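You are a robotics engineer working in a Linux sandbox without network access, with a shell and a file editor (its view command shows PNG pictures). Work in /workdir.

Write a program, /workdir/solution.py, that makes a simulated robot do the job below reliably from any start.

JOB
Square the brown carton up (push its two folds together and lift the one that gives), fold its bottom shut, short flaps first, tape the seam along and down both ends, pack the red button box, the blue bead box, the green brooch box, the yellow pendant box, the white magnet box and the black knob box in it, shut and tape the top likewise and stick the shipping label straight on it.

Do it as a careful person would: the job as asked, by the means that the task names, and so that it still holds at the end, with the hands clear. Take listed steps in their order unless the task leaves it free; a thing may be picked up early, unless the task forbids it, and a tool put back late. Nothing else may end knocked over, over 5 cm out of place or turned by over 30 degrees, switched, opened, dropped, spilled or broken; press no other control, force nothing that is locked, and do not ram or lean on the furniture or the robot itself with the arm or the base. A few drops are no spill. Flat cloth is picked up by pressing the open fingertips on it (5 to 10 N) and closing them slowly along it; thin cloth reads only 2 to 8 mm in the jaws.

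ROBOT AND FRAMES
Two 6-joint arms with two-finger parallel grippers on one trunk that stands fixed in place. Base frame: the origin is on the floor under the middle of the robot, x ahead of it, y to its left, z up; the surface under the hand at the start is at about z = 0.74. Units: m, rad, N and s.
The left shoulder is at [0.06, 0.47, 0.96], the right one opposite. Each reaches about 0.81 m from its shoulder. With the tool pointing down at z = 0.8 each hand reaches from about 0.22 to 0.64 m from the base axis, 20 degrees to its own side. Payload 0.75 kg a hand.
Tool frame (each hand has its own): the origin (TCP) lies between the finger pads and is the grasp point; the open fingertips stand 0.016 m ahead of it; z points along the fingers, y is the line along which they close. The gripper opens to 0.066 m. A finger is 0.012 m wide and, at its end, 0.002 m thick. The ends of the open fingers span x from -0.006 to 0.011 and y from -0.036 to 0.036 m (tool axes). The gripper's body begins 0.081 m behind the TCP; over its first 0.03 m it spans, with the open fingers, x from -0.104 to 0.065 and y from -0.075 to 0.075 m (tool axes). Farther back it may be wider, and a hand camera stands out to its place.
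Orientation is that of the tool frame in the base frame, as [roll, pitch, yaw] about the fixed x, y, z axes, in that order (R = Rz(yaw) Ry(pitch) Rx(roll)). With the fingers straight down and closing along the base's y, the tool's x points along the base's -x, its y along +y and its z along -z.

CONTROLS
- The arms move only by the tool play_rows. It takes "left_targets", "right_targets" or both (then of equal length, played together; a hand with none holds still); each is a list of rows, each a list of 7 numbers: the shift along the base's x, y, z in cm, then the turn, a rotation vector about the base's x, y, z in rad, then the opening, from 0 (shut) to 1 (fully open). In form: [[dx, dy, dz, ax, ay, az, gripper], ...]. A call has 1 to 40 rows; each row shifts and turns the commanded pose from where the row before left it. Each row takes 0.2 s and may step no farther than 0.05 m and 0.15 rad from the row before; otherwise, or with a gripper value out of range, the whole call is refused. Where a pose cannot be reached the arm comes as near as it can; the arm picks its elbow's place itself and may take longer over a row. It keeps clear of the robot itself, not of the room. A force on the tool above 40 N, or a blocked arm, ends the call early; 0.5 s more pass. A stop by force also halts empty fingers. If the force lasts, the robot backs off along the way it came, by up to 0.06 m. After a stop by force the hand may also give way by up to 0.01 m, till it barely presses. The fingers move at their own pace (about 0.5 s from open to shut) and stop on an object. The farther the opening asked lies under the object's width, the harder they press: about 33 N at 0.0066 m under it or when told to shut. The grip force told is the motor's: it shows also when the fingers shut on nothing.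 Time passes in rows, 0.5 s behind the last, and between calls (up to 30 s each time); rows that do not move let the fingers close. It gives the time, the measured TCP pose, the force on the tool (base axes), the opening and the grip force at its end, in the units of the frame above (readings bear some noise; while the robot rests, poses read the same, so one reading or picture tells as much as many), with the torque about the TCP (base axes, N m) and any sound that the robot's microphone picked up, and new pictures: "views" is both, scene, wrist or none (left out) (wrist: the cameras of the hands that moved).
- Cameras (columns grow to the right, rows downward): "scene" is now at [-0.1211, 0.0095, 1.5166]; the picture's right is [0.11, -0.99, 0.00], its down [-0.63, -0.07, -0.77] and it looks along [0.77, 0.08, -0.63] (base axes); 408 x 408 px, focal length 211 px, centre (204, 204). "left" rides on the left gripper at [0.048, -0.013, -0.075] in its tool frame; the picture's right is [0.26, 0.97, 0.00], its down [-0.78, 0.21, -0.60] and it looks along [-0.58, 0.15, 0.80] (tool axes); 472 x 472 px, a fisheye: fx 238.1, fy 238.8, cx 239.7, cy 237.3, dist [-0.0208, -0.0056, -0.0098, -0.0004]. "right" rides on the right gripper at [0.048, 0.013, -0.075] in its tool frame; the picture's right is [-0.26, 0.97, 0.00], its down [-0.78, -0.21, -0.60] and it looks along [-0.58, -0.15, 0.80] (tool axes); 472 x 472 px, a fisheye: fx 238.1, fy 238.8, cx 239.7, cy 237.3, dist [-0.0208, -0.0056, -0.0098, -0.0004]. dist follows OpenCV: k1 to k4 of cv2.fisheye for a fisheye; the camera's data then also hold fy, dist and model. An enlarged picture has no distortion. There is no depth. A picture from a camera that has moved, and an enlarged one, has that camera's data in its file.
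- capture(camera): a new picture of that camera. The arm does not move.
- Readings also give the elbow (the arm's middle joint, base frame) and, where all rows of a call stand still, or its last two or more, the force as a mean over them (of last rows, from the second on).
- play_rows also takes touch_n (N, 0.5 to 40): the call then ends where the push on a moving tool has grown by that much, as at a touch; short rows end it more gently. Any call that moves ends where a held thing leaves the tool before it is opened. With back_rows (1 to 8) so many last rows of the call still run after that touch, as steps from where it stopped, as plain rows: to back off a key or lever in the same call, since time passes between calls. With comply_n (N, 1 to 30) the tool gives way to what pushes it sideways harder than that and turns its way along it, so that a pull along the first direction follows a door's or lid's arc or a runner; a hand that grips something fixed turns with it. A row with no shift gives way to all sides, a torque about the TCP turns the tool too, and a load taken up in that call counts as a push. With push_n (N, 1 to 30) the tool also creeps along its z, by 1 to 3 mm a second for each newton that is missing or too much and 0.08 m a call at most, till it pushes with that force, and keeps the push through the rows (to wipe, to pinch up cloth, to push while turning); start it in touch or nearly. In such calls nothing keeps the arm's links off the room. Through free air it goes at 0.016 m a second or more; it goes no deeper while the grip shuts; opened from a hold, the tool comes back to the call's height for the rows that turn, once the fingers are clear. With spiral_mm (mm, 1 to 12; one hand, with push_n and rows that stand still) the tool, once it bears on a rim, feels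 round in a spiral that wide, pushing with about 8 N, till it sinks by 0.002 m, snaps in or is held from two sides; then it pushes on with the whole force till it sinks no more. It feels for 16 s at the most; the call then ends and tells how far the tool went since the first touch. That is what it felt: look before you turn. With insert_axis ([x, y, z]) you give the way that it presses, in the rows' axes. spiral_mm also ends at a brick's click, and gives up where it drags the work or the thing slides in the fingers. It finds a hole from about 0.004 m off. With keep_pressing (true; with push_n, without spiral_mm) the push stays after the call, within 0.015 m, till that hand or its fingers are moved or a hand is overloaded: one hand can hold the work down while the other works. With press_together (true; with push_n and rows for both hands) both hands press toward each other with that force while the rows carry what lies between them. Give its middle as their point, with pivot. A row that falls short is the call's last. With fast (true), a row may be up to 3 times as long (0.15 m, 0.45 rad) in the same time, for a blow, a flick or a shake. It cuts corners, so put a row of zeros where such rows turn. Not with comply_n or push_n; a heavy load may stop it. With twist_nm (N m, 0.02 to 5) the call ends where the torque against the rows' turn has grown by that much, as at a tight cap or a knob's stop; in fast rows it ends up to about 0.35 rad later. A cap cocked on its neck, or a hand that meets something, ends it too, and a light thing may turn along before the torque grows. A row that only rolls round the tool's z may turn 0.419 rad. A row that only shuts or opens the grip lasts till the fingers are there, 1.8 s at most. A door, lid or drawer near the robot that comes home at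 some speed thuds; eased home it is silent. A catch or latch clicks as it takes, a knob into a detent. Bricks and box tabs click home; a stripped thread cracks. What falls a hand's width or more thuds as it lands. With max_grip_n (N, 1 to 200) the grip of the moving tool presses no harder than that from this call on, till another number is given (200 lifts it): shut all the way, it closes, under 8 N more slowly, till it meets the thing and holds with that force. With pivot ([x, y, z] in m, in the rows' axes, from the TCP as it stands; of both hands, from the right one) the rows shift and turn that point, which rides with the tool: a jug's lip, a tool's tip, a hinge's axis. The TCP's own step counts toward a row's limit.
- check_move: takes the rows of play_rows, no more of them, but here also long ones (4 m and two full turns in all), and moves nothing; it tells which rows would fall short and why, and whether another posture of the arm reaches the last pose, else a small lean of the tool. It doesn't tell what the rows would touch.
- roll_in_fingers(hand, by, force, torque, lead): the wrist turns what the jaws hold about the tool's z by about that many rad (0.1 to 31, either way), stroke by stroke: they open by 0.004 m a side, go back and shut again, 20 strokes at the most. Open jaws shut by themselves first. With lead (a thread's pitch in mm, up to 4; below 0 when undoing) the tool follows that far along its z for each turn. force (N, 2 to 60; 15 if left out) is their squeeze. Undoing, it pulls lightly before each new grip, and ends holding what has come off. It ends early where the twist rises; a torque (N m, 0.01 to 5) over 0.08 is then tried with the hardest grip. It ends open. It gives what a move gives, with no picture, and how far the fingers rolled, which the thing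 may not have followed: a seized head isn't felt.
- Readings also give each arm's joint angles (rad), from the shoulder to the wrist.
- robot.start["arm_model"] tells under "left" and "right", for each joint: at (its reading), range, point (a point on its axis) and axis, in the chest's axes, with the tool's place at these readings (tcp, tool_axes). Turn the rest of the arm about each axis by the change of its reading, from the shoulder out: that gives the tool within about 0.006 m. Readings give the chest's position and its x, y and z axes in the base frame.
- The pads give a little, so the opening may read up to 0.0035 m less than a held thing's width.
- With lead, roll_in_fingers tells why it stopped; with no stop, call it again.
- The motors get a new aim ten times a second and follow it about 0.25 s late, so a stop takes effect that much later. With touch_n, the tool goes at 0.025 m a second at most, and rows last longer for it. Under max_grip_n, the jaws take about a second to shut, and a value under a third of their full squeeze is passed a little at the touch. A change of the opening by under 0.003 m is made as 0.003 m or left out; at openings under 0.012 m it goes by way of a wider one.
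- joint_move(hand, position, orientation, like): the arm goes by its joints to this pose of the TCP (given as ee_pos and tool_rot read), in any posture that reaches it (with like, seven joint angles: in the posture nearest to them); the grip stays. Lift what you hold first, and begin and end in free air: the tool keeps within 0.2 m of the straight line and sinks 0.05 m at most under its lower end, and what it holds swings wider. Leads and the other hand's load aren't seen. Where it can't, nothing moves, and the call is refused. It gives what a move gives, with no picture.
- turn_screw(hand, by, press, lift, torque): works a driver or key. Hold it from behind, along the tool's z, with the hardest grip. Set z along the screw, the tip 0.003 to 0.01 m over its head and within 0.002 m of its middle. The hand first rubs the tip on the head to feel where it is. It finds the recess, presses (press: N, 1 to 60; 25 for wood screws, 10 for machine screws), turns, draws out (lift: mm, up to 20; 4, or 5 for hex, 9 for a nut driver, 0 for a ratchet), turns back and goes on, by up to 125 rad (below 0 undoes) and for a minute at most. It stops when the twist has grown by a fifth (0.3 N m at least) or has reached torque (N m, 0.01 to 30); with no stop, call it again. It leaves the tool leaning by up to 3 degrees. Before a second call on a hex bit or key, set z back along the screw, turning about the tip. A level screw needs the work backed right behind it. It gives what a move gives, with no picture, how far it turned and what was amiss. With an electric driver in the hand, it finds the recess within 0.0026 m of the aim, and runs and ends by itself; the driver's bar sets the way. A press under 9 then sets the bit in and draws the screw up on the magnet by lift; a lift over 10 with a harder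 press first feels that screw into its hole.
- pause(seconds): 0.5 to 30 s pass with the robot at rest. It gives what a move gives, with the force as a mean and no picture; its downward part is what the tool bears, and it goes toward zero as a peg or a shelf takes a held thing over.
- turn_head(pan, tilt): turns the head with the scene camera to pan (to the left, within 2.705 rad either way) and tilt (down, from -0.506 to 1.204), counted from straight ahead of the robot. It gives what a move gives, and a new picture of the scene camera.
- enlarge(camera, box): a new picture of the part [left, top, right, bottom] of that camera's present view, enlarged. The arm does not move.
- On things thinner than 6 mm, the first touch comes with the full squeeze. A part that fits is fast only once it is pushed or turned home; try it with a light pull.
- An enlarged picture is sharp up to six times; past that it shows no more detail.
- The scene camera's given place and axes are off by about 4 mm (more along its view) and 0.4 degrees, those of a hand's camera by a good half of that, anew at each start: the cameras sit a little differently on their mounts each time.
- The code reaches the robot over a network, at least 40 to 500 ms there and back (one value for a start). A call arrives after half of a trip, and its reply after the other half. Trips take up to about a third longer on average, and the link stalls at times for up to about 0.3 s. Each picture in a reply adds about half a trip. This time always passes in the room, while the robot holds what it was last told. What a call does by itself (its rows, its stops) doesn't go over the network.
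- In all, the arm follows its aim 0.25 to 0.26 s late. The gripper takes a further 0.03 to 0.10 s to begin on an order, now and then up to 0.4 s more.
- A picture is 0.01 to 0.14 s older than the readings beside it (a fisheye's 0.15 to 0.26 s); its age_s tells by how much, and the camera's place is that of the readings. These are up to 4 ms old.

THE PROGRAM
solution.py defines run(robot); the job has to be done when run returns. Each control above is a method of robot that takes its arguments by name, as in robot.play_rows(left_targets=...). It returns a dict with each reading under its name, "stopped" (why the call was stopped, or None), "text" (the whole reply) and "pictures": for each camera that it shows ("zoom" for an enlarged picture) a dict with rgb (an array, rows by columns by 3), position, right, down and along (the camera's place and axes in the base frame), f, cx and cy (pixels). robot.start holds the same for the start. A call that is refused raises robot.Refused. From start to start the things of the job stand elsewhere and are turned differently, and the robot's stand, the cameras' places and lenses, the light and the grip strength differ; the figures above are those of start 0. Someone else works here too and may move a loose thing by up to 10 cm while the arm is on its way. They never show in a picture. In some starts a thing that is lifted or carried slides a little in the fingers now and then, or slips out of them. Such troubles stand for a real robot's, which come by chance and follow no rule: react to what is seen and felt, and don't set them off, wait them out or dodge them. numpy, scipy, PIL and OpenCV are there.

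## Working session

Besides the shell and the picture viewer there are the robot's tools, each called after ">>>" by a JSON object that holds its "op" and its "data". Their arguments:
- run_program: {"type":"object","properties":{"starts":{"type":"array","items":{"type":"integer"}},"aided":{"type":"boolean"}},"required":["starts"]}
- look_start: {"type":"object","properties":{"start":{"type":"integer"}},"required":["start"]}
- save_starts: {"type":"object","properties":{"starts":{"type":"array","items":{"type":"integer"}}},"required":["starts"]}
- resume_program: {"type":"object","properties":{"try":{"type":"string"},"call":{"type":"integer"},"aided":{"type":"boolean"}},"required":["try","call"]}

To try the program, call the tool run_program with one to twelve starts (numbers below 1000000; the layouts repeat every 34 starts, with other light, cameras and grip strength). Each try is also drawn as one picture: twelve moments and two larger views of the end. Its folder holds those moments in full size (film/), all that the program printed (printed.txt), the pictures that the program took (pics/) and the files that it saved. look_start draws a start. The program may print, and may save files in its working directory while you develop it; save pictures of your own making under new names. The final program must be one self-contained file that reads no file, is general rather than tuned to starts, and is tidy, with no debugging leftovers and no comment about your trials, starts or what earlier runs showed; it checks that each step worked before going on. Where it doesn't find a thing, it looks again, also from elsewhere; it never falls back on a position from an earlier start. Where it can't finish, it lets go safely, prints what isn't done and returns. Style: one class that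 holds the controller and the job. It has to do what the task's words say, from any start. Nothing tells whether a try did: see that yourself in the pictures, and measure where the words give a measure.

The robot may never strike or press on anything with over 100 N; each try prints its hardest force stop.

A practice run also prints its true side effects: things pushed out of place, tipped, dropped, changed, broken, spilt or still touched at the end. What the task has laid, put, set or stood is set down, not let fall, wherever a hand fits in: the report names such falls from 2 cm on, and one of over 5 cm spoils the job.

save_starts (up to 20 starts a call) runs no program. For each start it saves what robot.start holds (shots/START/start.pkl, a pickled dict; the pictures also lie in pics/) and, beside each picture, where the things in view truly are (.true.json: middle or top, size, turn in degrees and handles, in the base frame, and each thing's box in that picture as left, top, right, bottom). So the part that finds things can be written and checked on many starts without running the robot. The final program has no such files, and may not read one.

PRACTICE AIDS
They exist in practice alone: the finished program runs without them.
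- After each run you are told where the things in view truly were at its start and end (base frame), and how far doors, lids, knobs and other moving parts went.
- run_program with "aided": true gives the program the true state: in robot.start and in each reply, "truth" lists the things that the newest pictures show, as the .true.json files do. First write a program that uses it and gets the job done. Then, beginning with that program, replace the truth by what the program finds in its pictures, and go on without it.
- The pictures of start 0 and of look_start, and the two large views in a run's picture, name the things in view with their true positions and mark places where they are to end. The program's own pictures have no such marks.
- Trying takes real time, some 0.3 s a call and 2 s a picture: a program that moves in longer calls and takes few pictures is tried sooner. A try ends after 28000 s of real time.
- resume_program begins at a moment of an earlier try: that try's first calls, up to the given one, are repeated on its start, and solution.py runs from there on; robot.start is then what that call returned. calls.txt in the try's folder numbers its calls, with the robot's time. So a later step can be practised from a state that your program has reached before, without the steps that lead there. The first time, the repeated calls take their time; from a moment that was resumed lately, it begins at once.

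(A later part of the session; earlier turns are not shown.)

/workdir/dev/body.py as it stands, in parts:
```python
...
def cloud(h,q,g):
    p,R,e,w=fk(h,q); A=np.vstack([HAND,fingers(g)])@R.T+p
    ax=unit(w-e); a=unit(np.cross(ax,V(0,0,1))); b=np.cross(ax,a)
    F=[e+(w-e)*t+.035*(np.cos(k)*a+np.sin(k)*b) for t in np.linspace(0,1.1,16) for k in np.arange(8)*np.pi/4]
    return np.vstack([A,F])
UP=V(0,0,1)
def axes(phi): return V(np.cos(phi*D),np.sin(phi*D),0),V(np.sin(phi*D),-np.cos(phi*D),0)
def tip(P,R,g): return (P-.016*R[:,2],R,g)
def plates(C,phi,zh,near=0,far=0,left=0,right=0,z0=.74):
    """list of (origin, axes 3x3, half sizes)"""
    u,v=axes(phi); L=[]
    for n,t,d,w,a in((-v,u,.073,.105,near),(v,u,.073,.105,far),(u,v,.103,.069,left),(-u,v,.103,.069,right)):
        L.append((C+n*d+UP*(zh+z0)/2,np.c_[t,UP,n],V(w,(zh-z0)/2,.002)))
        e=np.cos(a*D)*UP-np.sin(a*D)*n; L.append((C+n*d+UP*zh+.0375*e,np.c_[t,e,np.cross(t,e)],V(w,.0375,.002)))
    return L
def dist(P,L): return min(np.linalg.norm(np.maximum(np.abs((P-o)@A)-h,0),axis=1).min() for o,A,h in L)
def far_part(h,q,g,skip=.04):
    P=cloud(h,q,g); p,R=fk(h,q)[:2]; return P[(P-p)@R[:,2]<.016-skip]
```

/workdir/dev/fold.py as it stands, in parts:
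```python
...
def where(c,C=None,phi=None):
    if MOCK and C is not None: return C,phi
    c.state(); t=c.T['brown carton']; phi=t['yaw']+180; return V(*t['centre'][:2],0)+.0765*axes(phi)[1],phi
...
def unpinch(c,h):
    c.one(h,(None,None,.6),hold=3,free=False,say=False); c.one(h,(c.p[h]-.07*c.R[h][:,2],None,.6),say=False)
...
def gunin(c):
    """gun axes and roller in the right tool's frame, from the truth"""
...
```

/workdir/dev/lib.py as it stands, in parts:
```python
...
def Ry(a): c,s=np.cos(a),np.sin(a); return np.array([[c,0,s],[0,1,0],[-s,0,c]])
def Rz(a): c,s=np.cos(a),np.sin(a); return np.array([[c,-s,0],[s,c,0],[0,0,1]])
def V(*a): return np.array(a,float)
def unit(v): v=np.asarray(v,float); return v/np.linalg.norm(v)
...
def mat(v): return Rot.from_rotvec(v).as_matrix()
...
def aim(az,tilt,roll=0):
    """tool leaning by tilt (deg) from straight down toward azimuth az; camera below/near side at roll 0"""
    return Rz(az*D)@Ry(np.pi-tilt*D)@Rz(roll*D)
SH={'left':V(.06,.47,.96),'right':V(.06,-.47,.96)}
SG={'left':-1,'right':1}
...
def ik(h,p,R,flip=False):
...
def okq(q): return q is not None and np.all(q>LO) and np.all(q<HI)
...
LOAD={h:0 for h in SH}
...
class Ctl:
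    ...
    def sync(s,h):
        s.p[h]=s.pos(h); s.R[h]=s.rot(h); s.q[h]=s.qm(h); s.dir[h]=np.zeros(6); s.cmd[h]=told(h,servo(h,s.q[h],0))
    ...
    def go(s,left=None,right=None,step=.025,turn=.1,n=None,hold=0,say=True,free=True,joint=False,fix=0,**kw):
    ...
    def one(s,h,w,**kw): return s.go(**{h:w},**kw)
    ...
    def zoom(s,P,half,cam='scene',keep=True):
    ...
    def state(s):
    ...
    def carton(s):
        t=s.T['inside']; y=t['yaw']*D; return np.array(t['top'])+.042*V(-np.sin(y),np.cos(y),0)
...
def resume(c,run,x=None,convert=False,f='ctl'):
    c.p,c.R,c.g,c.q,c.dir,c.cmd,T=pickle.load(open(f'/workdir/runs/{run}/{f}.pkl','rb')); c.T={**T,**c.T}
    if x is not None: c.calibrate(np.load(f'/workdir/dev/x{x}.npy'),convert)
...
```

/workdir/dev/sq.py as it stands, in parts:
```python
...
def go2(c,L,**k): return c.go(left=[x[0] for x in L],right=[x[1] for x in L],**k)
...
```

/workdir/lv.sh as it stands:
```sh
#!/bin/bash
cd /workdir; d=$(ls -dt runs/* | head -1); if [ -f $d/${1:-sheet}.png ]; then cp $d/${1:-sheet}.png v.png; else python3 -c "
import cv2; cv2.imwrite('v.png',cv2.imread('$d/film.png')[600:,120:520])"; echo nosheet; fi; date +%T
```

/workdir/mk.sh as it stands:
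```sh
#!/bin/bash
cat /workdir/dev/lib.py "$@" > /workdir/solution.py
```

View /workdir/v.png

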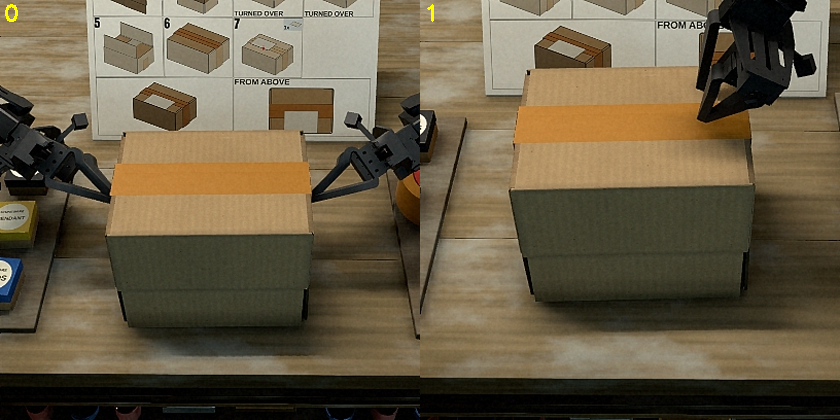

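```bash
cd /workdir
cat > dev/k4.py <<'E'
import sys; sys.path.insert(0,'/workdir/dev')
from body import *
for C in (V(.40,.04,0),):
  for lean in (45,55,65):
    for a0 in (-55,-45,-35,-25):
        q5=9;dm=0;zl=9;zb=9;lim=0
        for t in np.linspace(0,1,10):
            a=a0+90*t; z=.875*(1-t)+.83*t+.03*np.sin(np.pi*t)
            for h,s in(('left',1),('right',-1)):
                p,R,_=tip(C+z*UP+V(0,s*.107,0),Ry(a*D)@aim(-90*s,lean),1); q=ik(h,p,R)
                if not okq(q): dm=9; continue
                q5=min(q5,q[4]); dm=max(dm,np.linalg.norm(p-.2*R[:,2]-SH[h])); P=cloud(h,q,.7); zl=min(zl,P[np.abs(P[:,1]-C[1])>.16,2].min()); lim=max(lim,np.abs(q[[3,5]]).max())
        print(lean,a0,'q5 %.2f d %.3f low %.3f lim %.1f'%(q5,dm,zl,lim))
print('diag')
for lean in (25,35,45):
  for z in(.885,.815):
    o=[]
    for phi in (80,100,120,150,160):
        u,v=axes(phi); C=V(.41,.04,0); r=[]
        for h,s in(('left',1),('right',-1)):
            d=s*unit(u+v); p,R,_=tip(C+s*(.105*u+.075*v)-.033*d+z*UP,aim(np.degrees(np.arctan2(-d[1],-d[0])),lean),1); q=ik(h,p,R)
            r.append('%.2f/%.2f'%(q[4],np.linalg.norm(p-.2*R[:,2]-SH[h])) if okq(q) else 'X')
        o.append(' '.join(r))
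    print(lean,z,' | '.join(o))
print('pack')
def slot(C,phi,i,j,lean=20,tilt=20,dz=0):
    u,v=axes(phi); R=mat(v*i*tilt*D)@aim(phi-90 if j>0 else phi+90,lean)
    return C+i*.062*u+j*.036*v+(.784+abs(i)*.008+dz)*UP,R
for C,phi in((V(.40,.04,0),90),(V(.40,.04,0),110),(V(.42,.1,0),90)):
  for j in(1,-1):
    o=[]
    for i in(-1,0,1):
        p,R=slot(C,phi,i,j); q=ik('left',p,R); p2,_=slot(C,phi,i,j,dz=.18); 
        if not okq(q): o.append('X'); continue
        P=cloud('left',q,.88); k=(P-p)@R[:,2]
        o.append('d%.2f/%.2f q%s'%(np.linalg.norm(p-.2*R[:,2]-SH['left']),np.linalg.norm(p2-.2*R[:,2]-SH['left']),np.round(q[3:],1))+' gap'+str([int(1000*dist(P,plates(C,phi,.84,-a,-a))) for a in(0,25,40)]))
    print(C[:2],phi,j,' | '.join(o))
E
timeout 100 python3 dev/k4.py
```

```text
45 -55 q5 0.33 d 9.000 low 0.822 lim 2.8
45 -45 q5 0.29 d 9.000 low 0.806 lim 3.0
45 -35 q5 0.30 d 0.530 low 0.792 lim 3.0
45 -25 q5 0.33 d 0.544 low 0.778 lim 2.7
55 -55 q5 0.54 d 0.470 low 0.809 lim 3.0
55 -45 q5 0.55 d 0.486 low 0.796 lim 3.0
55 -35 q5 0.55 d 0.499 low 0.783 lim 3.0
55 -25 q5 0.56 d 0.512 low 0.772 lim 2.9
65 -55 q5 0.78 d 0.447 low 0.796 lim 3.0
65 -45 q5 0.79 d 0.459 low 0.784 lim 3.0
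65 -35 q5 0.79 d 0.470 low 0.774 lim 3.0
65 -25 q5 0.80 d 0.480 low 0.765 lim 3.0
diag
25 0.885 1.71/0.59 0.74/0.46 | 1.34/0.53 0.66/0.45 | 1.04/0.47 0.79/0.47 | 0.68/0.40 1.20/0.55 | 0.60/0.39 1.40/0.58
25 0.815 1.54/0.58 0.56/0.44 | 1.18/0.52 0.48/0.44 | 0.88/0.45 0.61/0.46 | 0.49/0.38 1.05/0.54 | 0.39/0.37 1.24/0.57
35 0.885 1.85/0.60 0.53/0.42 | 1.38/0.53 0.38/0.41 | 1.02/0.45 0.58/0.44 | 0.52/0.37 1.12/0.53 | 0.37/0.35 1.34/0.57
35 0.815 1.69/0.59 0.38/0.41 | 1.24/0.52 0.18/0.40 | 0.89/0.44 0.44/0.43 | 0.39/0.36 0.99/0.53 | 0.22/0.34 1.21/0.56
45 0.885 X 0.41/0.39 | 1.43/0.53 0.09/0.38 | 1.05/0.44 0.47/0.41 | 0.48/0.34 1.09/0.52 | 0.26/0.32 1.32/0.56
45 0.815 X 0.37/0.39 | 1.33/0.52 0.12/0.37 | 0.95/0.44 0.41/0.41 | 0.46/0.33 0.99/0.52 | 0.33/0.31 1.22/0.56
pack
[0.4  0.04] 90 1 d0.53/0.56 q[-0.2  0.6  1.1] gap[0, 0, 0] | d0.53/0.56 q[-0.4  0.9  1.2] gap[0, 0, 13] | d0.53/0.56 q[-0.5  1.2  1.1] gap[0, 0, 0]
[0.4  0.04] 90 -1 d0.57/0.60 q[ 0.5  1.2 -2.5] gap[0, 0, 0] | d0.57/0.60 q[ 0.3  1.5 -2.3] gap[0, 0, 13] | d0.57/0.60 q[ 0.   1.7 -2.2] gap[0, 0, 0]
[0.4  0.04] 110 1 d0.54/0.57 q[-0.4  0.7  1.6] gap[0, 0, 0] | d0.54/0.57 q[-0.4  1.1  1.5] gap[0, 0, 13] | d0.54/0.57 q[-0.4  1.4  1.4] gap[0, 0, 0]
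[0.4  0.04] 110 -1 d0.56/0.59 q[ 0.5  1.  -2.2] gap[0, 0, 0] | d0.56/0.59 q[ 0.3  1.3 -2. ] gap[0, 0, 13] | d0.56/0.59 q[ 0.2  1.6 -1.9] gap[0, 0, 0]
[0.42 0.1 ] 90 1 d0.49/0.53 q[-0.1  0.5  1. ] gap[0, 0, 0] | d0.49/0.53 q[-0.4  0.8  1.1] gap[0, 0, 13] | d0.50/0.53 q[-0.6  1.1  1.1] gap[0, 0, 0]
[0.42 0.1 ] 90 -1 d0.54/0.57 q[ 0.5  1.2 -2.7] gap[0, 0, 0] | d0.54/0.57 q[ 0.2  1.4 -2.5] gap[0, 0, 13] | d0.54/0.57 q[ 0.   1.6 -2.3] gap[0, 0, 0]
```

```bash
cd /workdir && cat > dev/k4.py <<'E'
import sys; sys.path.insert(0,'/workdir/dev')
from body import *
C=V(.40,.04,0)
for lean,a0,roll in ((50,-35,0),(55,-35,0),(55,-35,180),(40,-25,0),(30,-15,0)):
    for h,s in(('left',1),('right',-1)):
        o=[]
        for t in np.linspace(0,1,5):
            a=a0+90*t; z=.875*(1-t)+.83*t+.03*np.sin(np.pi*t)
            p,R,_=tip(C+z*UP+V(0,s*.107,0),Ry(a*D)@aim(-90*s,lean,roll),1); q=ik(h,p,R); o.append(str(np.round(q[3:],1)))
        print(lean,a0,roll,h,*o)
def slot(C,phi,i,j,lean=20,tilt=20,dz=0,s=.062):
    u,v=axes(phi); R=mat(-v*i*tilt*D)@aim(phi-90 if j>0 else phi+90,lean)
    return C+i*s*u+j*.036*v+(.766+abs(i)*.008+dz)*UP+mat(-v*i*tilt*D)@(.004*UP)-.016*R[:,2],R
for sg in(1,-1):
 for tilt in(15,20,25):
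  for lean in (15,20):
    p,R=slot(C,90,1,1,lean,sg*tilt); q=ik('left',p,R); P=cloud('left',q,.88); L=plates(C,90,.84,-40,-40)
    d=np.array([np.linalg.norm(np.maximum(np.abs((P-o)@A)-h,0),axis=1) for o,A,h in L]); 
    print(sg,tilt,lean,np.round(R[:,2],2),[(k,int(d[k].min()*1000),np.round((P[d[k].argmin()]-p)@R*1000).astype(int).tolist()) for k in range(8) if d[k].min()<.008])
E
timeout 100 python3 dev/k4.py
```

```text
50 -35 0 left [2.1 0.6 3. ] [ 1.4  0.7 -2.3] [ 1.1  1.  -1.8] [ 1.1  1.2 -1.5] [ 1.1  1.5 -1.3]
50 -35 0 right [2.3 0.4 3. ] [ 1.4  0.6 -2.2] [ 1.1  0.9 -1.7] [ 1.1  1.2 -1.4] [ 1.2  1.4 -1.1]
55 -35 0 left [2.1 0.7 3. ] [ 1.5  0.8 -2.5] [ 1.3  1.  -1.9] [ 1.2  1.2 -1.6] [ 1.2  1.5 -1.4]
55 -35 0 right [2.2 0.6 3. ] [ 1.6  0.6 -2.4] [ 1.3  0.9 -1.8] [ 1.2  1.2 -1.5] [ 1.3  1.4 -1.2]
55 -35 180 left [ 2.1  0.7 -0.1] [1.5 0.8 0.7] [1.3 1.  1.2] [1.2 1.2 1.5] [1.2 1.5 1.8]
55 -35 180 right [ 2.2  0.6 -0.1] [1.6 0.6 0.8] [1.3 0.9 1.3] [1.2 1.2 1.7] [1.3 1.4 1.9]
40 -25 0 left [ 1.5  0.4 -2.5] [ 0.9  0.7 -1.7] [ 0.9  1.1 -1.5] [ 0.9  1.5 -1.3] [ 1.   1.7 -1. ]
40 -25 0 right [ 1.3  0.2 -2.1] [ 0.9  0.7 -1.5] [ 0.9  1.1 -1.3] [ 1.   1.4 -1.1] [ 1.1  1.7 -0.9]
30 -15 0 left [ 0.6  0.5 -1.5] [ 0.6  1.  -1.3] [ 0.7  1.4 -1.2] [ 0.8  1.7 -1. ] [ 1.   2.  -0.8]
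30 -15 0 right [ 0.4  0.5 -1.2] [ 0.6  1.  -1.2] [ 0.7  1.4 -1. ] [ 0.9  1.7 -0.8] [ 1.2  2.  -0.5]
1 15 15 [ 0.26 -0.25 -0.93] [(4, 0, [57, 25, -70]), (5, 0, [-17, 18, -75])]
1 15 20 [ 0.34 -0.24 -0.91] [(4, 0, [40, 25, -70]), (5, 0, [-17, 18, -75])]
1 20 15 [ 0.26 -0.33 -0.91] [(4, 0, [48, 15, -70]), (5, 0, [-28, 6, -83])]
1 20 20 [ 0.34 -0.32 -0.88] [(4, 0, [12, 38, -3]), (5, 0, [-28, 6, -83])]
1 25 15 [ 0.26 -0.41 -0.88] [(4, 0, [12, 38, -3]), (5, 0, [-28, -6, -83])]
1 25 20 [ 0.34 -0.4  -0.85] [(4, 0, [48, 15, -70]), (5, 0, [-28, -6, -83])]
-1 15 15 [ 0.26  0.25 -0.93] [(3, 4, [-118, -26, -93]), (4, 2, [25, 52, -41]), (5, 0, [-6, 66, -75])]
-1 15 20 [ 0.34  0.24 -0.91] [(4, 1, [25, 52, -41]), (5, 0, [-17, 66, -75])]
-1 20 15 [ 0.26  0.33 -0.91] [(3, 0, [-118, -26, -93]), (5, 0, [-28, 78, -75])]
-1 20 20 [ 0.34  0.32 -0.88] [(4, 7, [25, 52, -41]), (5, 0, [-28, 78, -75])]
-1 25 15 [ 0.26  0.41 -0.88] [(3, 0, [-107, -26, -93]), (5, 4, [28, 78, -75])]
-1 25 20 [ 0.34  0.4  -0.85] [(3, 5, [-118, -26, -93]), (5, 2, [28, 78, -75])]
```

```bash
cd /workdir && tail -3 runs/055_start4/calls.txt && cat >> dev/fold.py <<'E'
def putgun(c,lean=28):
    H=V(.41,-.278,.781)+V(.056,0,0); R=aim(0,lean,180)
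    c.go(right=(H+V(.04,.08,.33),aim(50,65,0),0),say=False)
    c.go(right=[(H+V(.02,.02,.22),aim(45,45,-80),0),(H+V(0,0,.07),R,0)],joint=True,step=.035,turn=.14); gunin(c)
    c.go(right=(H+V(0,0,-.011),R,0),step=.012,free=False); gunin(c); LOAD['right']=0
    c.go(right=(None,None,.7),hold=2,free=False,say=False); c.go(right=(H-.06*R[:,2]+.03*UP,R,.7),say=False); print(c.T['red tape gun'])
def shift(c,C,phi,C2,phi2,z,lean=25):
    def at(t,out,dz=0):
        u,v=axes(phi+(phi2-phi)*t); w=[]
        for s in(1,-1):
            d=s*unit(u+v); w.append(tip(C+(C2-C)*t+s*(.105*u+.075*v)+(out-.033)*d+(z+dz)*UP,aim(np.degrees(np.arctan2(-d[1],-d[0])),lean),1))
        return w
    a=at(0,.055,.11); c.go(left=a[0],right=a[1],joint=True,say=False); go2(c,[at(0,.03)],fix=1,say=False)
    go2(c,[at(0,-.004)],free=False,step=.01); c.state(); go2(c,[at(t,-.004) for t in np.linspace(0,1,7)[1:]],free=False,step=.012); c.state()
    go2(c,[at(1,.035),at(1,.045,.1)],say=False)
def tipover(c,C,phi,C2,lean=50,a0=-28):
    def at(t,out,dz=0):
        M=C+(C2-C)*t+(.864*(1-t)+.815*t+dz)*UP; Q=Rz((phi-90)*(1-t)*D); Y=Q@Ry(90*t*D)
        return [tip(M+Y@V(-.025,s*(.105+out),0),Y@Ry(a0*D)@aim(-90*s,lean),.65) for s in(1,-1)]
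    a=at(0,.04,.06); c.go(left=a[0],right=a[1],joint=True,say=False); go2(c,[at(0,.02)],fix=1,say=False)
    go2(c,[at(0,-.012)],free=False,step=.008,hold=1); c.state()
    go2(c,[at(t,-.012,max(0,.075*np.sin(t*np.pi/2)+.124*np.cos(t*np.pi/2)-.124*(1-t)-.075*t)+.02) for t in np.linspace(0,1,7)],free=False,step=.015,turn=.08); c.state(); c.zoom(C2+.85*UP,.25)
    go2(c,[at(1,-.012,-.004)],free=False,step=.008); c.state(); go2(c,[at(1,.025),at(1,.04,.1)],say=False); c.state()
def upright(c,h,M,M2,yaw2,zc,lean=30,off=.04):
    s=SG[h]; G=M+V(-.093,-s*off,.075); R0=Ry(-90*D)@aim(90*s,lean)
    c.one(h,(G-.07*R0[:,2]+V(0,0,.05),R0,.6),joint=True,say=False)
    c.one(h,(G-.05*R0[:,2],R0,.6),fix=1,say=False); c.one(h,(G,R0,.6),fix=1,say=False)
    c.one(h,(None,None,0),hold=4,free=False); W=[]
    for t in np.linspace(0,1,7)[1:]:
        Q=Rz(yaw2*t*D)@Ry(92*D*t); Mt=M+(M2-M)*t; Mt[2]=.74+.075*np.cos(t*np.pi/2)+(zc-.74)*np.sin(t*np.pi/2)+.025*min(1,3*t)
        W.append((Mt+Q@(G-M),Q@R0,0))
    c.one(h,W,step=.015,turn=.08,say=False); c.state()
    Q=Rz(yaw2*D)@Ry(90*D); c.one(h,(V(M2[0],M2[1],zc)+Q@(G-M),Q@R0,0),step=.008,free=False); c.state()
def where2(c,C=None,phi=None):
    if MOCK: return C,phi
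    c.state(); t=c.T['inside']; return V(*t['top'][:2],0),t['yaw']%180
def spread(c,C,phi,zh=.84,peak=85):
    u,v=axes(phi)
    def at(a,r=.05,out=0):
        t=a*D; w=[]
        for s,R in((1,aim(phi+180,35)),(-1,aim(phi,35))):
            k=-s; d=np.cos(t)*UP+k*np.sin(t)*v; o=-k*np.cos(t)*v+np.sin(t)*UP
            w.append(tip(C+zh*UP+k*.073*v+r*d+o*(.004+out),R,0))
        return w
    a=at(0,.12,.018); c.go(left=a[0],right=a[1],joint=True,say=False); go2(c,[at(0,.055,.018)],fix=1,say=False)
    go2(c,[at(a,.055-.01*a/90) for a in np.linspace(0,peak,7)],free=False,step=.012); c.state()
    go2(c,[at(a,.05,o) for a,o in((peak*.7,0),(peak*.4,.005),(20,.02))]+[at(0,.12,.018)],say=False); c.state()
E
cat > dev/e30.py <<'E'
def main(c):
    resume(c,'055_start4',4,False); LOAD['right']=1; putgun(c); c.go(right=(V(.4,-.2,1.02),aim(70,20),1),joint=True,say=False)
    C,phi=where(c,V(.41,.04,0),150); shift(c,C,phi,V(.40,.04,0),90,.885); C,phi=where(c,V(.40,.04,0),90)
    tipover(c,C,phi,V(.44,.04,0)); c.go(left=(V(.36,.3,1.0),aim(-60,20),1),joint=True,say=False)
    M=V(.44,.04,.815) if MOCK else V(c.T['brown carton']['centre'][0],c.T['brown carton']['centre'][1],.815); print(M,c.T['brown carton'])
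    upright(c,'right',M,V(.40,.05,0),0,.792); unpinch(c,'right'); c.zoom(V(.4,.04,.85),.2)
    C,phi=where2(c,V(.4,.05,0),90); spread(c,C,phi); c.zoom(V(.4,.04,.85),.2)
E
./mk.sh dev/sq.py dev/fold.py dev/e30.py; timeout 100 python3 dev/mock.py 4 055_start4
```

```text
198 220.7 s play_rows
199 220.7 s capture
200 220.8 s enlargeTraceback (most recent call last):
  File "/workdir/dev/mock.py", line 38, in <module>
    with contextlib.redirect_stdout(io.StringIO()): runpy.run_path('/workdir/solution.py')['run'](r)
                                                    ~~~~~~~~~~~~~~~~~~~~~~~~~~~~~~~~~~~~~~~~~~~~~^^^
  File "/workdir/solution.py", line 179, in run
    try: main(c)
         ~~~~^^^
  File "/workdir/solution.py", line 390, in main
    tipover(c,C,phi,V(.44,.04,0)); c.go(left=(V(.36,.3,1.0),aim(-60,20),1),joint=True,say=False)
    ~~~~~~~^^^^^^^^^^^^^^^^^^^^^^
  File "/workdir/solution.py", line 359, in tipover
    a=at(0,.04,.06); c.go(left=a[0],right=a[1],joint=True,say=False); go2(c,[at(0,.02)],fix=1,say=False)
                                                                      ~~~^^^^^^^^^^^^^^^^^^^^^^^^^^^^^^^
  File "/workdir/solution.py", line 194, in go2
    def go2(c,L,**k): return c.go(left=[x[0] for x in L],right=[x[1] for x in L],**k)
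                             ~~~~^^^^^^^^^^^^^^^^^^^^^^^^^^^^^^^^^^^^^^^^^^^^^^^^^^^^
  File "/workdir/solution.py", line 114, in go
    assert okq(q1),(h,p+(p1-p)*t,q1)
           ~~~^^^^
AssertionError: ('left', array([0.3702, 0.1773, 0.8731]), array([ 0.5305,  0.2178,  2.3579,  2.0163,  0.598 , -3.1202]))
```

```bash
cd /workdir && cat > dev/k4.py <<'E'
import sys; sys.path.insert(0,'/workdir/dev')
from body import *
res=[]
for lean in (25,35,40,45,50,55):
  for a0 in (-50,-40,-30,-20,-10):
    for roll in (0,180):
        q5=9;dm=0;zl=9;lim=0;gap=9
        for y in (0,.04,.1):
          C=V(.40,y,0);C2=V(.44,y,0)
          for t in np.linspace(0,1,7):
            M=C+(C2-C)*t+(.864*(1-t)+.815*t+.03*np.sin(np.pi*t))*UP; Y=Ry(90*t*D)
            for h,s in(('left',1),('right',-1)):
                p,R,_=tip(M+Y@V(-.025,s*.105,0),Y@Ry(a0*D)@aim(-90*s,lean,roll),1); q=ik(h,p,R)
                if not okq(q): dm=9; continue
                q5=min(q5,q[4]); dm=max(dm,np.linalg.norm(p-.2*R[:,2]-SH[h])); P=cloud(h,q,.65); zl=min(zl,P[np.abs(P[:,1]-C[1])>.14,2].min()); lim=max(lim,np.abs(q[[3,5]]).max())
                if y==0 and t==0: B=(P[(P-p)@R[:,2]<-.02]-M); gap=min(gap,np.linalg.norm(np.maximum(np.abs(B+V(0,0,.037))-V(.075,.105,.087),0),axis=1).min())
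        if dm<.6 and lim<2.95: print(lean,a0,roll,'q5 %.2f d %.3f low %.3f lim %.1f gap %.3f'%(q5,dm,zl,lim,gap))
E
timeout 100 python3 dev/k4.py
```

```text
50 -40 0 q5 0.32 d 0.572 low 0.804 lim 2.9 gap 0.017
50 -40 180 q5 0.32 d 0.572 low 0.804 lim 2.8 gap 0.017
50 -30 180 q5 0.32 d 0.585 low 0.791 lim 2.4 gap 0.017
55 -50 180 q5 0.44 d 0.543 low 0.797 lim 2.9 gap 0.021
55 -40 180 q5 0.44 d 0.557 low 0.798 lim 2.6 gap 0.021
55 -30 180 q5 0.45 d 0.569 low 0.787 lim 2.3 gap 0.021
55 -20 0 q5 0.47 d 0.579 low 0.777 lim 2.9 gap 0.021
55 -20 180 q5 0.47 d 0.579 low 0.777 lim 2.4 gap 0.021
```

```bash
cd /workdir && sed -i 's/def tipover(c,C,phi,C2,lean=50,a0=-28)/def tipover(c,C,phi,C2,lean=55,a0=-40)/; s/@aim(-90\*s,lean),.65)/@aim(-90*s,lean,180),.65)/' dev/fold.py && ./mk.sh dev/sq.py dev/fold.py dev/e30.py; timeout 100 python3 dev/mock.py 4 055_start4
```

```text
Traceback (most recent call last):
  File "/workdir/dev/mock.py", line 38, in <module>
    with contextlib.redirect_stdout(io.StringIO()): runpy.run_path('/workdir/solution.py')['run'](r)
                                                    ~~~~~~~~~~~~~~~~~~~~~~~~~~~~~~~~~~~~~~~~~~~~~^^^
  File "/workdir/solution.py", line 179, in run
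    try: main(c)
         ~~~~^^^
  File "/workdir/solution.py", line 393, in main
    C,phi=where2(c,V(.4,.05,0),90); spread(c,C,phi); c.zoom(V(.4,.04,.85),.2)
                                    ~~~~~~^^^^^^^^^
  File "/workdir/solution.py", line 385, in spread
    go2(c,[at(a,.055-.01*a/90) for a in np.linspace(0,peak,7)],free=False,step=.012); c.state()
    ~~~^^^^^^^^^^^^^^^^^^^^^^^^^^^^^^^^^^^^^^^^^^^^^^^^^^^^^^^^^^^^^^^^^^^^^^^^^^^^^
  File "/workdir/solution.py", line 194, in go2
    def go2(c,L,**k): return c.go(left=[x[0] for x in L],right=[x[1] for x in L],**k)
                             ~~~~^^^^^^^^^^^^^^^^^^^^^^^^^^^^^^^^^^^^^^^^^^^^^^^^^^^^
  File "/workdir/solution.py", line 114, in go
    assert okq(q1),(h,p+(p1-p)*t,q1)
           ~~~^^^^
AssertionError: ('right', array([0.504 , 0.0408, 0.8929]), None)
```

```bash
cd /workdir && python3 - <<'E'
s=open('/workdir/dev/fold.py').read()
s=s.replace("""        for s,R in((1,aim(phi+180,35)),(-1,aim(phi,35))):
            k=-s; d""","""        for k,R in((1,aim(phi+200,35)),(-1,aim(phi,30))):
            d""")
open('/workdir/dev/fold.py','w').write(s)
E
./mk.sh dev/sq.py dev/fold.py dev/e30.py; timeout 100 python3 dev/mock.py 4 055_start4
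```

```text
mock ok 85 s 45 callsWARN ['spread:384', 'main:393'] gap 0.007 joint step (np.float64(0.07186384852987882), 'left', np.float64(0.7718028330766298))
WARN ['go2:194', 'spread:384'] gap 0.013 joint step (np.float64(0.06557025958605922), 'right', np.float64(1.0167831157353806))
WARN ['go2:194', 'spread:385'] gap 0.011 joint step (np.float64(0.06766937234893344), 'right', np.float64(0.887392756476533))
WARN ['go2:194', 'spread:386'] gap 0.012 joint step (np.float64(0.09196150976583428), 'left', np.float64(0.698394076792011))
```

```bash
cd /workdir && cat > dev/k4.py <<'E'
import sys; sys.path.insert(0,'/workdir/dev')
from body import *
from scipy.spatial import cKDTree
import itertools
res=[];phi=90;u,v=axes(phi)
for aL,lL,aR,lR in itertools.product((-100,-90,-80,-70),(30,40,50),(90,100,110),(30,40,50)):
    q5=9;dm=0;gap=9;fl=9
    for y in (0.02,.1):
      C=V(.40,y,0)
      for a,r,out in((0,.055,.018),(40,.05,0),(85,.045,0)):
        t=a*D;P=[]
        for h,k,R in(('left',1,aim(aL,lL)),('right',-1,aim(aR,lR))):
            p,R,_=tip(C+.84*UP+k*.073*v+r*(np.cos(t)*UP+k*np.sin(t)*v)+(.004+out)*(-k*np.cos(t)*v+np.sin(t)*UP),R,0); q=ik(h,p,R)
            if not okq(q): dm=9; continue
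            q5=min(q5,q[4]); dm=max(dm,np.linalg.norm(p-.2*R[:,2]-SH[h])); P.append(cloud(h,q,0)); fl=min(fl,dist(far_part(h,q,0,.06),plates(C,phi,.84,-a,-a)[5::2]))
        if len(P)==2: gap=min(gap,cKDTree(P[0]).query(P[1])[0].min())
    res.append((min(gap,(.61-dm),q5/12,fl*3),aL,lL,aR,lR,round(q5,2),round(dm,3),round(gap,3),round(fl,3)))
for r in sorted(res)[-5:]: print([float(x) for x in r[1:]])
E
timeout 100 python3 dev/k4.py
```

```text
[-90.0, 30.0, 100.0, 30.0, 0.69, 0.576, 0.02, 0.005]
[-80.0, 30.0, 100.0, 30.0, 0.69, 0.57, 0.019, 0.005]
[-80.0, 30.0, 90.0, 30.0, 0.58, 0.562, 0.02, 0.005]
[-100.0, 30.0, 90.0, 30.0, 0.58, 0.592, 0.029, 0.011]
[-90.0, 30.0, 90.0, 30.0, 0.58, 0.576, 0.027, 0.011]
```

```bash
cd /workdir && sed -i 's/((1,aim(phi+200,35)),(-1,aim(phi,30)))/((1,aim(phi+180,30)),(-1,aim(phi,30)))/' dev/fold.py && ./mk.sh dev/sq.py dev/fold.py dev/e30.py; timeout 100 python3 dev/mock.py 4 055_start4
```

```text
mock ok 85 s 45 callsWARN ['spread:384', 'main:393'] gap 0.003 joint step (np.float64(0.09371671667517889), 'left', np.float64(1.1026384539047838))
WARN ['go2:194', 'spread:384'] gap 0.018 joint step (np.float64(0.06557025958605922), 'right', np.float64(1.0167831157353806))
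WARN ['go2:194', 'spread:385'] gap 0.019 joint step (np.float64(0.06766937234893344), 'right', np.float64(0.887392756476533))
WARN ['go2:194', 'spread:386'] gap 0.018 joint step (np.float64(0.0984762492746295), 'left', np.float64(1.0314292661320004))
```

>>> {"op": "resume_program", "data": {"try": "055_start4", "call": 200, "aided": true}}

```text
start 4: the program crashed; ended at 311 s after 51 calls; force stops 0; side effects: carton back bottom is still touched; carton front bottom is still touched; picture: runs/056_start4/film.png
truly, at the start (base frame, m): red button box middle [0.395, 0.397, 0.769], turned -87.0 degrees; brown carton inside top [0.423, 0.1, 0.818], turned -90.0 degrees; blue bead box middle [0.395, 0.303, 0.769], turned -94.0 degrees; green brooch box middle [0.485, 0.397, 0.769], turned -89.0 degrees; yellow pendant box middle [0.485, 0.303, 0.769], turned -87.0 degrees; white magnet box middle [0.575, 0.397, 0.769], turned -94.0 degrees; black knob box middle [0.575, 0.303, 0.769], turned -89.0 degrees; shipping label middle [0.5, -0.407, 0.827], turned -90.0 degrees; brown carton back bottom flap middle [0.379, -0.05, 0.751], turned to 0.0 degrees (shut 90.0, open 0.0); brown carton front bottom flap middle [0.379, 0.1, 0.742], turned to 0.0 degrees (shut 90.0, open 0.0); brown carton left bottom flap middle [0.383, 0.13, 0.748], turned to 0.0 degrees (shut 90.0, open 0.0); brown carton back wall middle [0.466, -0.05, 0.751], turned to 178.0 degrees (shut 90.0, open 0.0); brown carton left wall middle [0.465, 0.13, 0.748], turned to 2.0 degrees (shut 90.0, open 0.0); brown carton back top flap middle [0.552, -0.05, 0.751], turned to 0.0 degrees (shut 90.0, open 0.0); brown carton front top flap middle [0.552, 0.1, 0.742], turned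 to 0.0 degrees (shut 90.0, open 0.0); brown carton left top flap middle [0.548, 0.13, 0.748], turned to 0.0 degrees (shut 90.0, open 0.0)
truly, at the end (base frame, m): brown carton middle [0.389, 0.037, 0.864], turned -88.0 degrees; red button box middle [0.395, 0.397, 0.769], turned -87.0 degrees; brown carton inside top [0.466, 0.04, 0.905], turned -88.0 degrees; blue bead box middle [0.395, 0.303, 0.769], turned -94.0 degrees; green brooch box middle [0.485, 0.397, 0.769], turned -89.0 degrees; yellow pendant box middle [0.485, 0.303, 0.769], turned -87.0 degrees; white magnet box middle [0.575, 0.397, 0.769], turned -94.0 degrees; black knob box middle [0.575, 0.303, 0.769], turned -89.0 degrees; shipping label middle [0.5, -0.407, 0.827], turned -90.0 degrees; brown carton back bottom flap middle [0.505, 0.041, 0.911], turned to 90.3 degrees (shut 90.0, open 0.0); brown carton front bottom flap middle [0.427, 0.038, 0.911], turned to 90.3 degrees (shut 90.0, open 0.0); brown carton back wall middle [0.542, 0.042, 0.863], turned to 90.2 degrees (shut 90.0, open 0.0); brown carton left bottom flap middle [0.463, 0.108, 0.908], turned to 90.0 degrees (shut 90.0, open 0.0); brown carton right bottom flap middle [0.468, -0.029, 0.908], turned to 90.0 degrees (shut 90.0, open 0.0); brown carton left wall middle [0.462, 0.146, 0.863], turned to 89.8 degrees (shut 90.0, open 0.0); brown carton right wall middle [0.469, -0.067, 0.863], turned to 89.8 degrees (shut 90.0, open 0.0)
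truly, parts that move: brown carton back bottom flap turns from 90 (shut) to 0 (open) degrees: 0 at the start, 0 to 90.3 on the way, 90.3 at the end; brown carton front bottom flap turns from 90 (shut) to 0 (open) degrees: 0 at the start, 0 to 90.3 on the way, 90.3 at the end; brown carton left bottom flap turns from 90 (shut) to 0 (open) degrees: 0 at the start, 0 to 90 on the way, 90 at the end; brown carton back wall turns from 90 (shut) to 0 (open) degrees: 178 at the start, 90.1 to 178 on the way, 90.2 at the end; brown carton left wall turns from 90 (shut) to 0 (open) degrees: 2 at the start, 2 to 89.9 on the way, 89.8 at the end; brown carton back top flap turns from 90 (shut) to 0 (open) degrees: 0 at the start, 0 to 0 on the way, 0 at the end; brown carton front top flap turns from 90 (shut) to 0 (open) degrees: 0 at the start, 0 to 0.6 on the way, 0.6 at the end; brown carton left top flap turns from 90 (shut) to 0 (open) degrees: 0 at the start, 0 to 1.1 on the way, 1.1 at the end
90.0 tilt90 fbf=90 in[0.403, 0.042, 0.906] -90.0 lbf=90 ltf=0 lw=90 rbf=90 rtf=-0 rw=90
t268 l[456 169 859] e[ 9 23 -7] r1.8 F[-9 24  2] w41.8/0 r[462 -87 861] e[ 14 -20  -5] r2.1 F[-11 -24   2] w42.5/0
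    C[0.357, 0.04, 0.864] yaw-89.0 tilt90 bw=90 in[0.434, 0.042, 0.906] -89.0 lbf=90 ltf=1 lw=90 rbf=90 rtf=-1 rw=90
t270 l[458 168 836] e[11 22 -6] r2.0 F[-3 22  3] w41.8/0 r[461 -88 836] e[ 14 -21  -6] r2.0 F[ -8 -24   2] w42.5/0
    C[0.356, 0.04, 0.864] yaw-90.0 tilt90 bw=90 in[0.433, 0.041, 0.906] -90.0 lbf=90 ltf=1 lw=90 rbf=90 rtf=-1 rw=90
    C[0.356, 0.04, 0.864] yaw-90.0 tilt90 bbf=90 fbf=90 in[0.433, 0.041, 0.906] -90.0 lbf=90 ltf=1 lw=90 rbf=90 rw=90
[0.356 0.04  0.815] {'name': 'brown carton', 'centre': [0.356, 0.04, 0.864], 'size': [0.21, 0.096, 0.004], 'yaw': -90.0, 'tilt': 90, 'foot_top_z': [0.816, 0.912]}
t296 r[214 -27 909] e[-49 -27  19] r0.7 F[-1 -9 11] w0.0/26
   STOP ['right hand out of reach, approached as far as the arm can: row 1 (row 1: the arm would mee']
    C[0.365, 0.043, 0.864] yaw-90.0 tilt90 bbf=90 bw=90 fbf=90 in[0.442, 0.043, 0.906] -90.0 lbf=90 rbf=90 rtf=-1 rw=90
t302 r[479  12 929] e[ 4  2 44] r3.6 F[ 0 -2 18] w0.0/26
    C[0.405, 0.071, 0.864] yaw-90.0 tilt91 bbf=90 bw=90 fbf=90 in[0.483, 0.071, 0.904] -90.0 lbf=90 rbf=90 rtf=-2 rw=90
    C[0.382, 0.037, 0.864] yaw-88.0 tilt90 bbf=90 bw=90 fbf=90 in[0.458, 0.039, 0.906] -88.0 lbf=90 rbf=90 rtf=-2 rw=90
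Traceback (most recent call last):
  File "solution.py", line 179, in run
    try: main(c)
         ~~~~^^^
  File "solution.py", line 393, in main
    C,phi=where2(c,V(.4,.05,0),90); spread(c,C,phi); c.zoom(V(.4,.04,.85),.2)
                                    ~~~~~~^^^^^^^^^
  File "solution.py", line 385, in spread
    go2(c,[at(a,.055-.01*a/90) for a in np.linspace(0,peak,7)],free=False,step=.012); c.state()
    ~~~^^^^^^^^^^^^^^^^^^^^^^^^^^^^^^^^^^^^^^^^^^^^^^^^^^^^^^^^^^^^^^^^^^^^^^^^^^^^^
  File "solution.py", line 194, in go2
    def go2(c,L,**k): return c.go(left=[x[0] for x in L],right=[x[1] for x in L],**k)
                             ~~~~^^^^^^^^^^^^^^^^^^^^^^^^^^^^^^^^^^^^^^^^^^^^^^^^^^^^
  File "solution.py", line 114, in go
    assert okq(q1),(h,p+(p1-p)*t,q1)
           ~~~^^^^
AssertionError: ('left', array([0.5739, 0.0511, 0.8731]), None)
```

```bash
cd /workdir && ./lv.sh
```

```text
15:36:52
```

View /workdir/v.png

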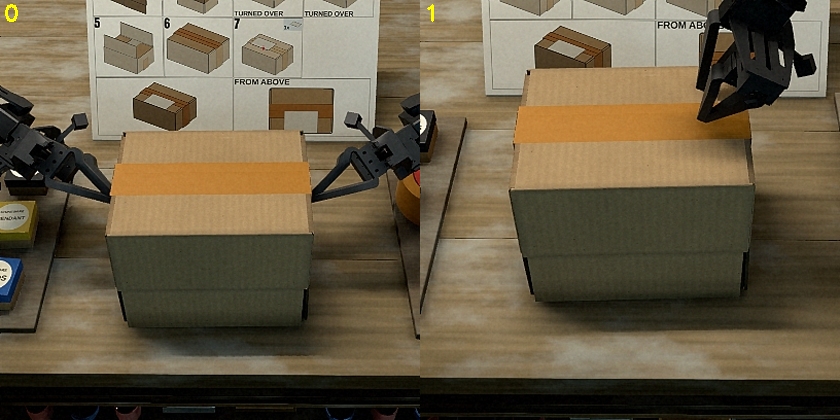

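```bash
cd /workdir && sed -n 1,22p runs/056_start4/printed.txt | cut -c1-170; python3 -c "
import cv2,glob,numpy as np
f=sorted(glob.glob('runs/056_start4/film/*')); print([x[-11:] for x in f])
a=[cv2.resize(cv2.imread(x)[110:310,220:440],None,fx=1.9,fy=1.9,interpolation=cv2.INTER_CUBIC) for x in f[2:8]]
cv2.imwrite('v.png',np.vstack([np.hstack(a[:3]),np.hstack(a[3:])]))"
```

```text
t228 r[ 466 -276  851] e[0 2 0] r0.3 F[ 2  0 -1] w21.8/33
   gun in tool [ 37. -19.  15.] [-39.  -2. -40.] beta 35.6 yaw -0.0
t230 r[ 467 -280  772] e[ 1 -2  2] r0.3 F[-2 -1  3] w21.8/33
   gun in tool [ 38. -18.  10.] [-44.  -2. -35.] beta 28.3 yaw 0.1
{'name': 'red tape gun', 'centre': [0.504, -0.262, 0.781], 'size': [0.307, 0.125, 0.058], 'yaw': 0.0, 'tilt': 0, 'foot_top_z': [0.752, 0.81], 'handles': [[0.411, -0.279, 
    C[0.374, -0.027, 0.864] yaw-30.0 tilt90 bbf=90 bw=90 fbf=90 in[0.413, 0.04, 0.906] -30.0 lbf=90 lw=90 rbf=90 rw=90
t244 l[369 135 896] e[ 2  7 -3] r1.7 F[-11  17   4] r[470 -64 899] e[ 12 -15   0] r1.8 F[ -8 -17  -1]
    C[0.381, -0.031, 0.864] yaw-29.0 tilt90 bbf=90 bw=90 fbf=90 in[0.418, 0.036, 0.906] -29.0 lbf=90 lw=90 rbf=90 rw=90
t247 l[465 137 896] e[11 13 -3] r1.8 F[-7 14  0] r[350 -50 898] e[ 3 -6 -2] r1.3 F[ 2 -1 -2]
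    C[0.33, 0.041, 0.864] yaw-88.0 tilt90 bbf=90 bw=90 fbf=90 in[0.406, 0.044, 0.906] -88.0 lbf=90 lw=90 rbf=90 rw=90
    C[0.326, 0.042, 0.864] yaw-90.0 tilt90 bbf=90 bw=90 fbf=90 in[0.403, 0.042, 0.906] -90.0 lbf=90 lw=90 rbf=90 rw=90
t262 l[386 170 860] e[ 14  21 -11] r4.3 F[-4 30  3] w41.8/0 r[387 -86 859] e[ 15 -22 -12] r3.7 F[ -6 -30   2] w42.9/0
    C[0.327, 0.042, 0.864] yaw-90.0 tilt90 fbf=90 in[0.403, 0.042, 0.906] -90.0 lbf=90 ltf=0 lw=90 rbf=90 rtf=-0 rw=90
t268 l[456 169 859] e[ 9 23 -7] r1.8 F[-9 24  2] w41.8/0 r[462 -87 861] e[ 14 -20  -5] r2.1 F[-11 -24   2] w42.5/0
    C[0.357, 0.04, 0.864] yaw-89.0 tilt90 bw=90 in[0.434, 0.042, 0.906] -89.0 lbf=90 ltf=1 lw=90 rbf=90 rtf=-1 rw=90
t270 l[458 168 836] e[11 22 -6] r2.0 F[-3 22  3] w41.8/0 r[461 -88 836] e[ 14 -21  -6] r2.0 F[ -8 -24   2] w42.5/0
    C[0.356, 0.04, 0.864] yaw-90.0 tilt90 bw=90 in[0.433, 0.041, 0.906] -90.0 lbf=90 ltf=1 lw=90 rbf=90 rtf=-1 rw=90
    C[0.356, 0.04, 0.864] yaw-90.0 tilt90 bbf=90 fbf=90 in[0.433, 0.041, 0.906] -90.0 lbf=90 ltf=1 lw=90 rbf=90 rw=90
[0.356 0.04  0.815] {'name': 'brown carton', 'centre': [0.356, 0.04, 0.864], 'size': [0.21, 0.096, 0.004], 'yaw': -90.0, 'tilt': 90, 'foot_top_z': [0.816, 0.912]}
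t296 r[214 -27 909] e[-49 -27  19] r0.7 F[-1 -9 11] w0.0/26
   STOP ['right hand out of reach, approached as far as the arm can: row 1 (row 1: the arm would mee']
    C[0.365, 0.043, 0.864] yaw-90.0 tilt90 bbf=90 bw=90 fbf=90 in[0.442, 0.043, 0.906] -90.0 lbf=90 rbf=90 rtf=-1 rw=90
['00_165s.png', '01_186s.png', '02_209s.png', '03_221s.png', '04_230s.png', '05_244s.png', '06_250s.png', '07_268s.png', '08_272s.png', '09_289s.png', '10_302s.png', '11_311s.png']
```

View /workdir/v.png

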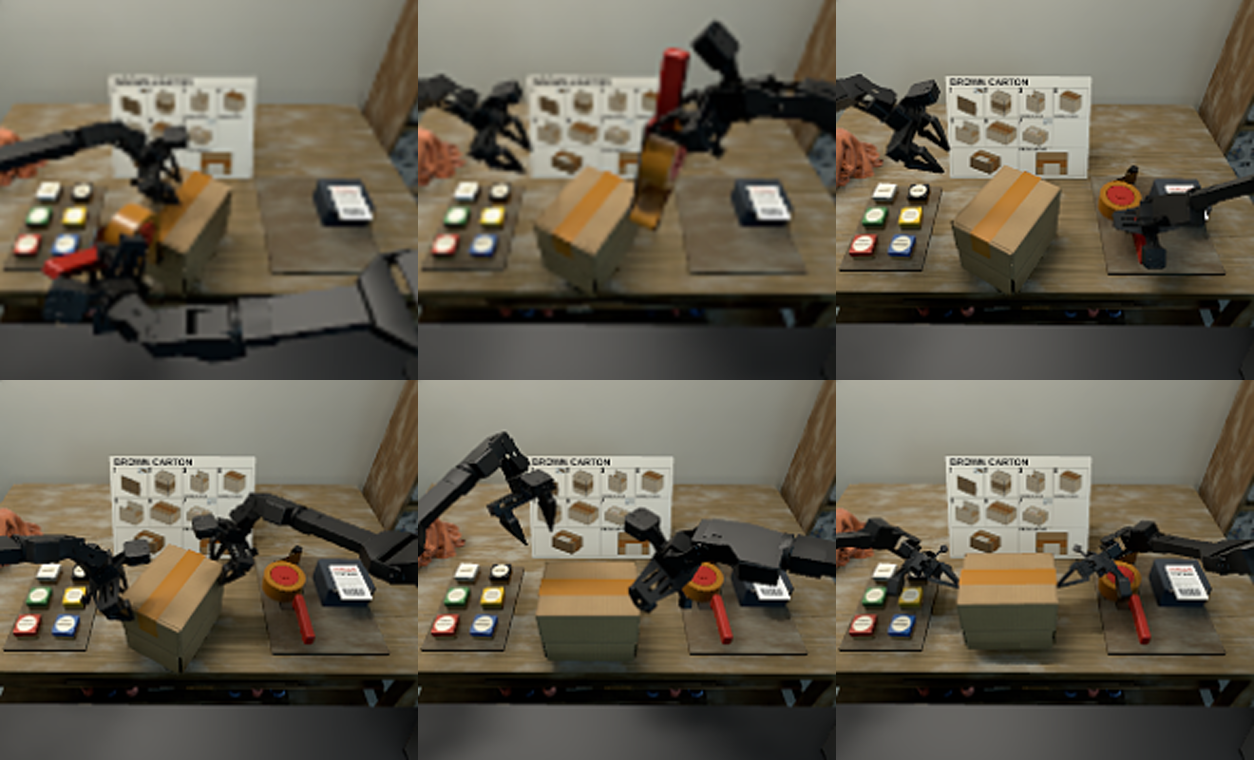

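```bash
cd /workdir
awk '$2>246 && $2<264' runs/056_start4/calls.txt; cat > dev/e31.py <<'E'
def main(c):
    resume(c,'056_start4',4,False)
    for h in SH: c.sync(h); c.g[h]=1
    C,phi=where(c,V(.40,.04,0),90)
    def at(t,out,dz=0):
        Y=Ry(90*t*D); E=C+V(.075-.06*t,0,.74); P=E+Y@V(-.125,0,.115)+dz*UP
        return [tip(P+V(0,s*(.107+out),0),Y@Ry(-40*D)@aim(-90*s,55,180),0) for s in(1,-1)]
    a=at(0,.04,.06); c.go(left=a[0],right=a[1],joint=True,say=False); go2(c,[at(0,.025)],fix=1,say=False)
    go2(c,[at(0,-.004)],free=False,step=.008,hold=1); c.state()
    for t in np.linspace(0,1,7)[1:]:
        go2(c,[at(t,-.004,.008*np.sin(np.pi*t))],free=False,step=.015,turn=.08); c.state(); c.zoom(C+.85*UP,.2)
    go2(c,[at(1,.025),at(1,.04,.1)],say=False); c.state()
E
./mk.sh dev/sq.py dev/fold.py dev/e31.py; timeout 100 python3 dev/mock.py 4 055_start4
```

```text
217 247.4 s play_rows
218 247.5 s capture
219 249.5 s play_rows
220 249.6 s capture
221 258.6 s play_rows
222 259.7 s play_rows
223 260.7 s play_rows
224 262.3 s play_rows
225 262.4 s captureTraceback (most recent call last):
  File "/workdir/dev/mock.py", line 38, in <module>
    with contextlib.redirect_stdout(io.StringIO()): runpy.run_path('/workdir/solution.py')['run'](r)
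                                                    ~~~~~~~~~~~~~~~~~~~~~~~~~~~~~~~~~~~~~~~~~~~~~^^^
  File "/workdir/solution.py", line 179, in run
    try: main(c)
         ~~~~^^^
  File "/workdir/solution.py", line 397, in main
    go2(c,[at(t,-.004,.008*np.sin(np.pi*t))],free=False,step=.015,turn=.08); c.state(); c.zoom(C+.85*UP,.2)
    ~~~^^^^^^^^^^^^^^^^^^^^^^^^^^^^^^^^^^^^^^^^^^^^^^^^^^^^^^^^^^^^^^^^^^^^
  File "/workdir/solution.py", line 194, in go2
    def go2(c,L,**k): return c.go(left=[x[0] for x in L],right=[x[1] for x in L],**k)
                             ~~~~^^^^^^^^^^^^^^^^^^^^^^^^^^^^^^^^^^^^^^^^^^^^^^^^^^^^
  File "/workdir/solution.py", line 114, in go
    assert okq(q1),(h,p+(p1-p)*t,q1)
           ~~~^^^^
AssertionError: ('right', array([ 0.53  , -0.0761,  0.8787]), array([0.3933, 1.3169, 0.3186, 1.1586, 1.6138, 2.3874]))
```

```bash
cd /workdir && sed -i 's/.075-.06\*t/.075-.135*t/' dev/e31.py; ./mk.sh dev/sq.py dev/fold.py dev/e31.py; timeout 100 python3 dev/mock.py 4 055_start4
```

```text
mock ok 18 s 25 calls
```

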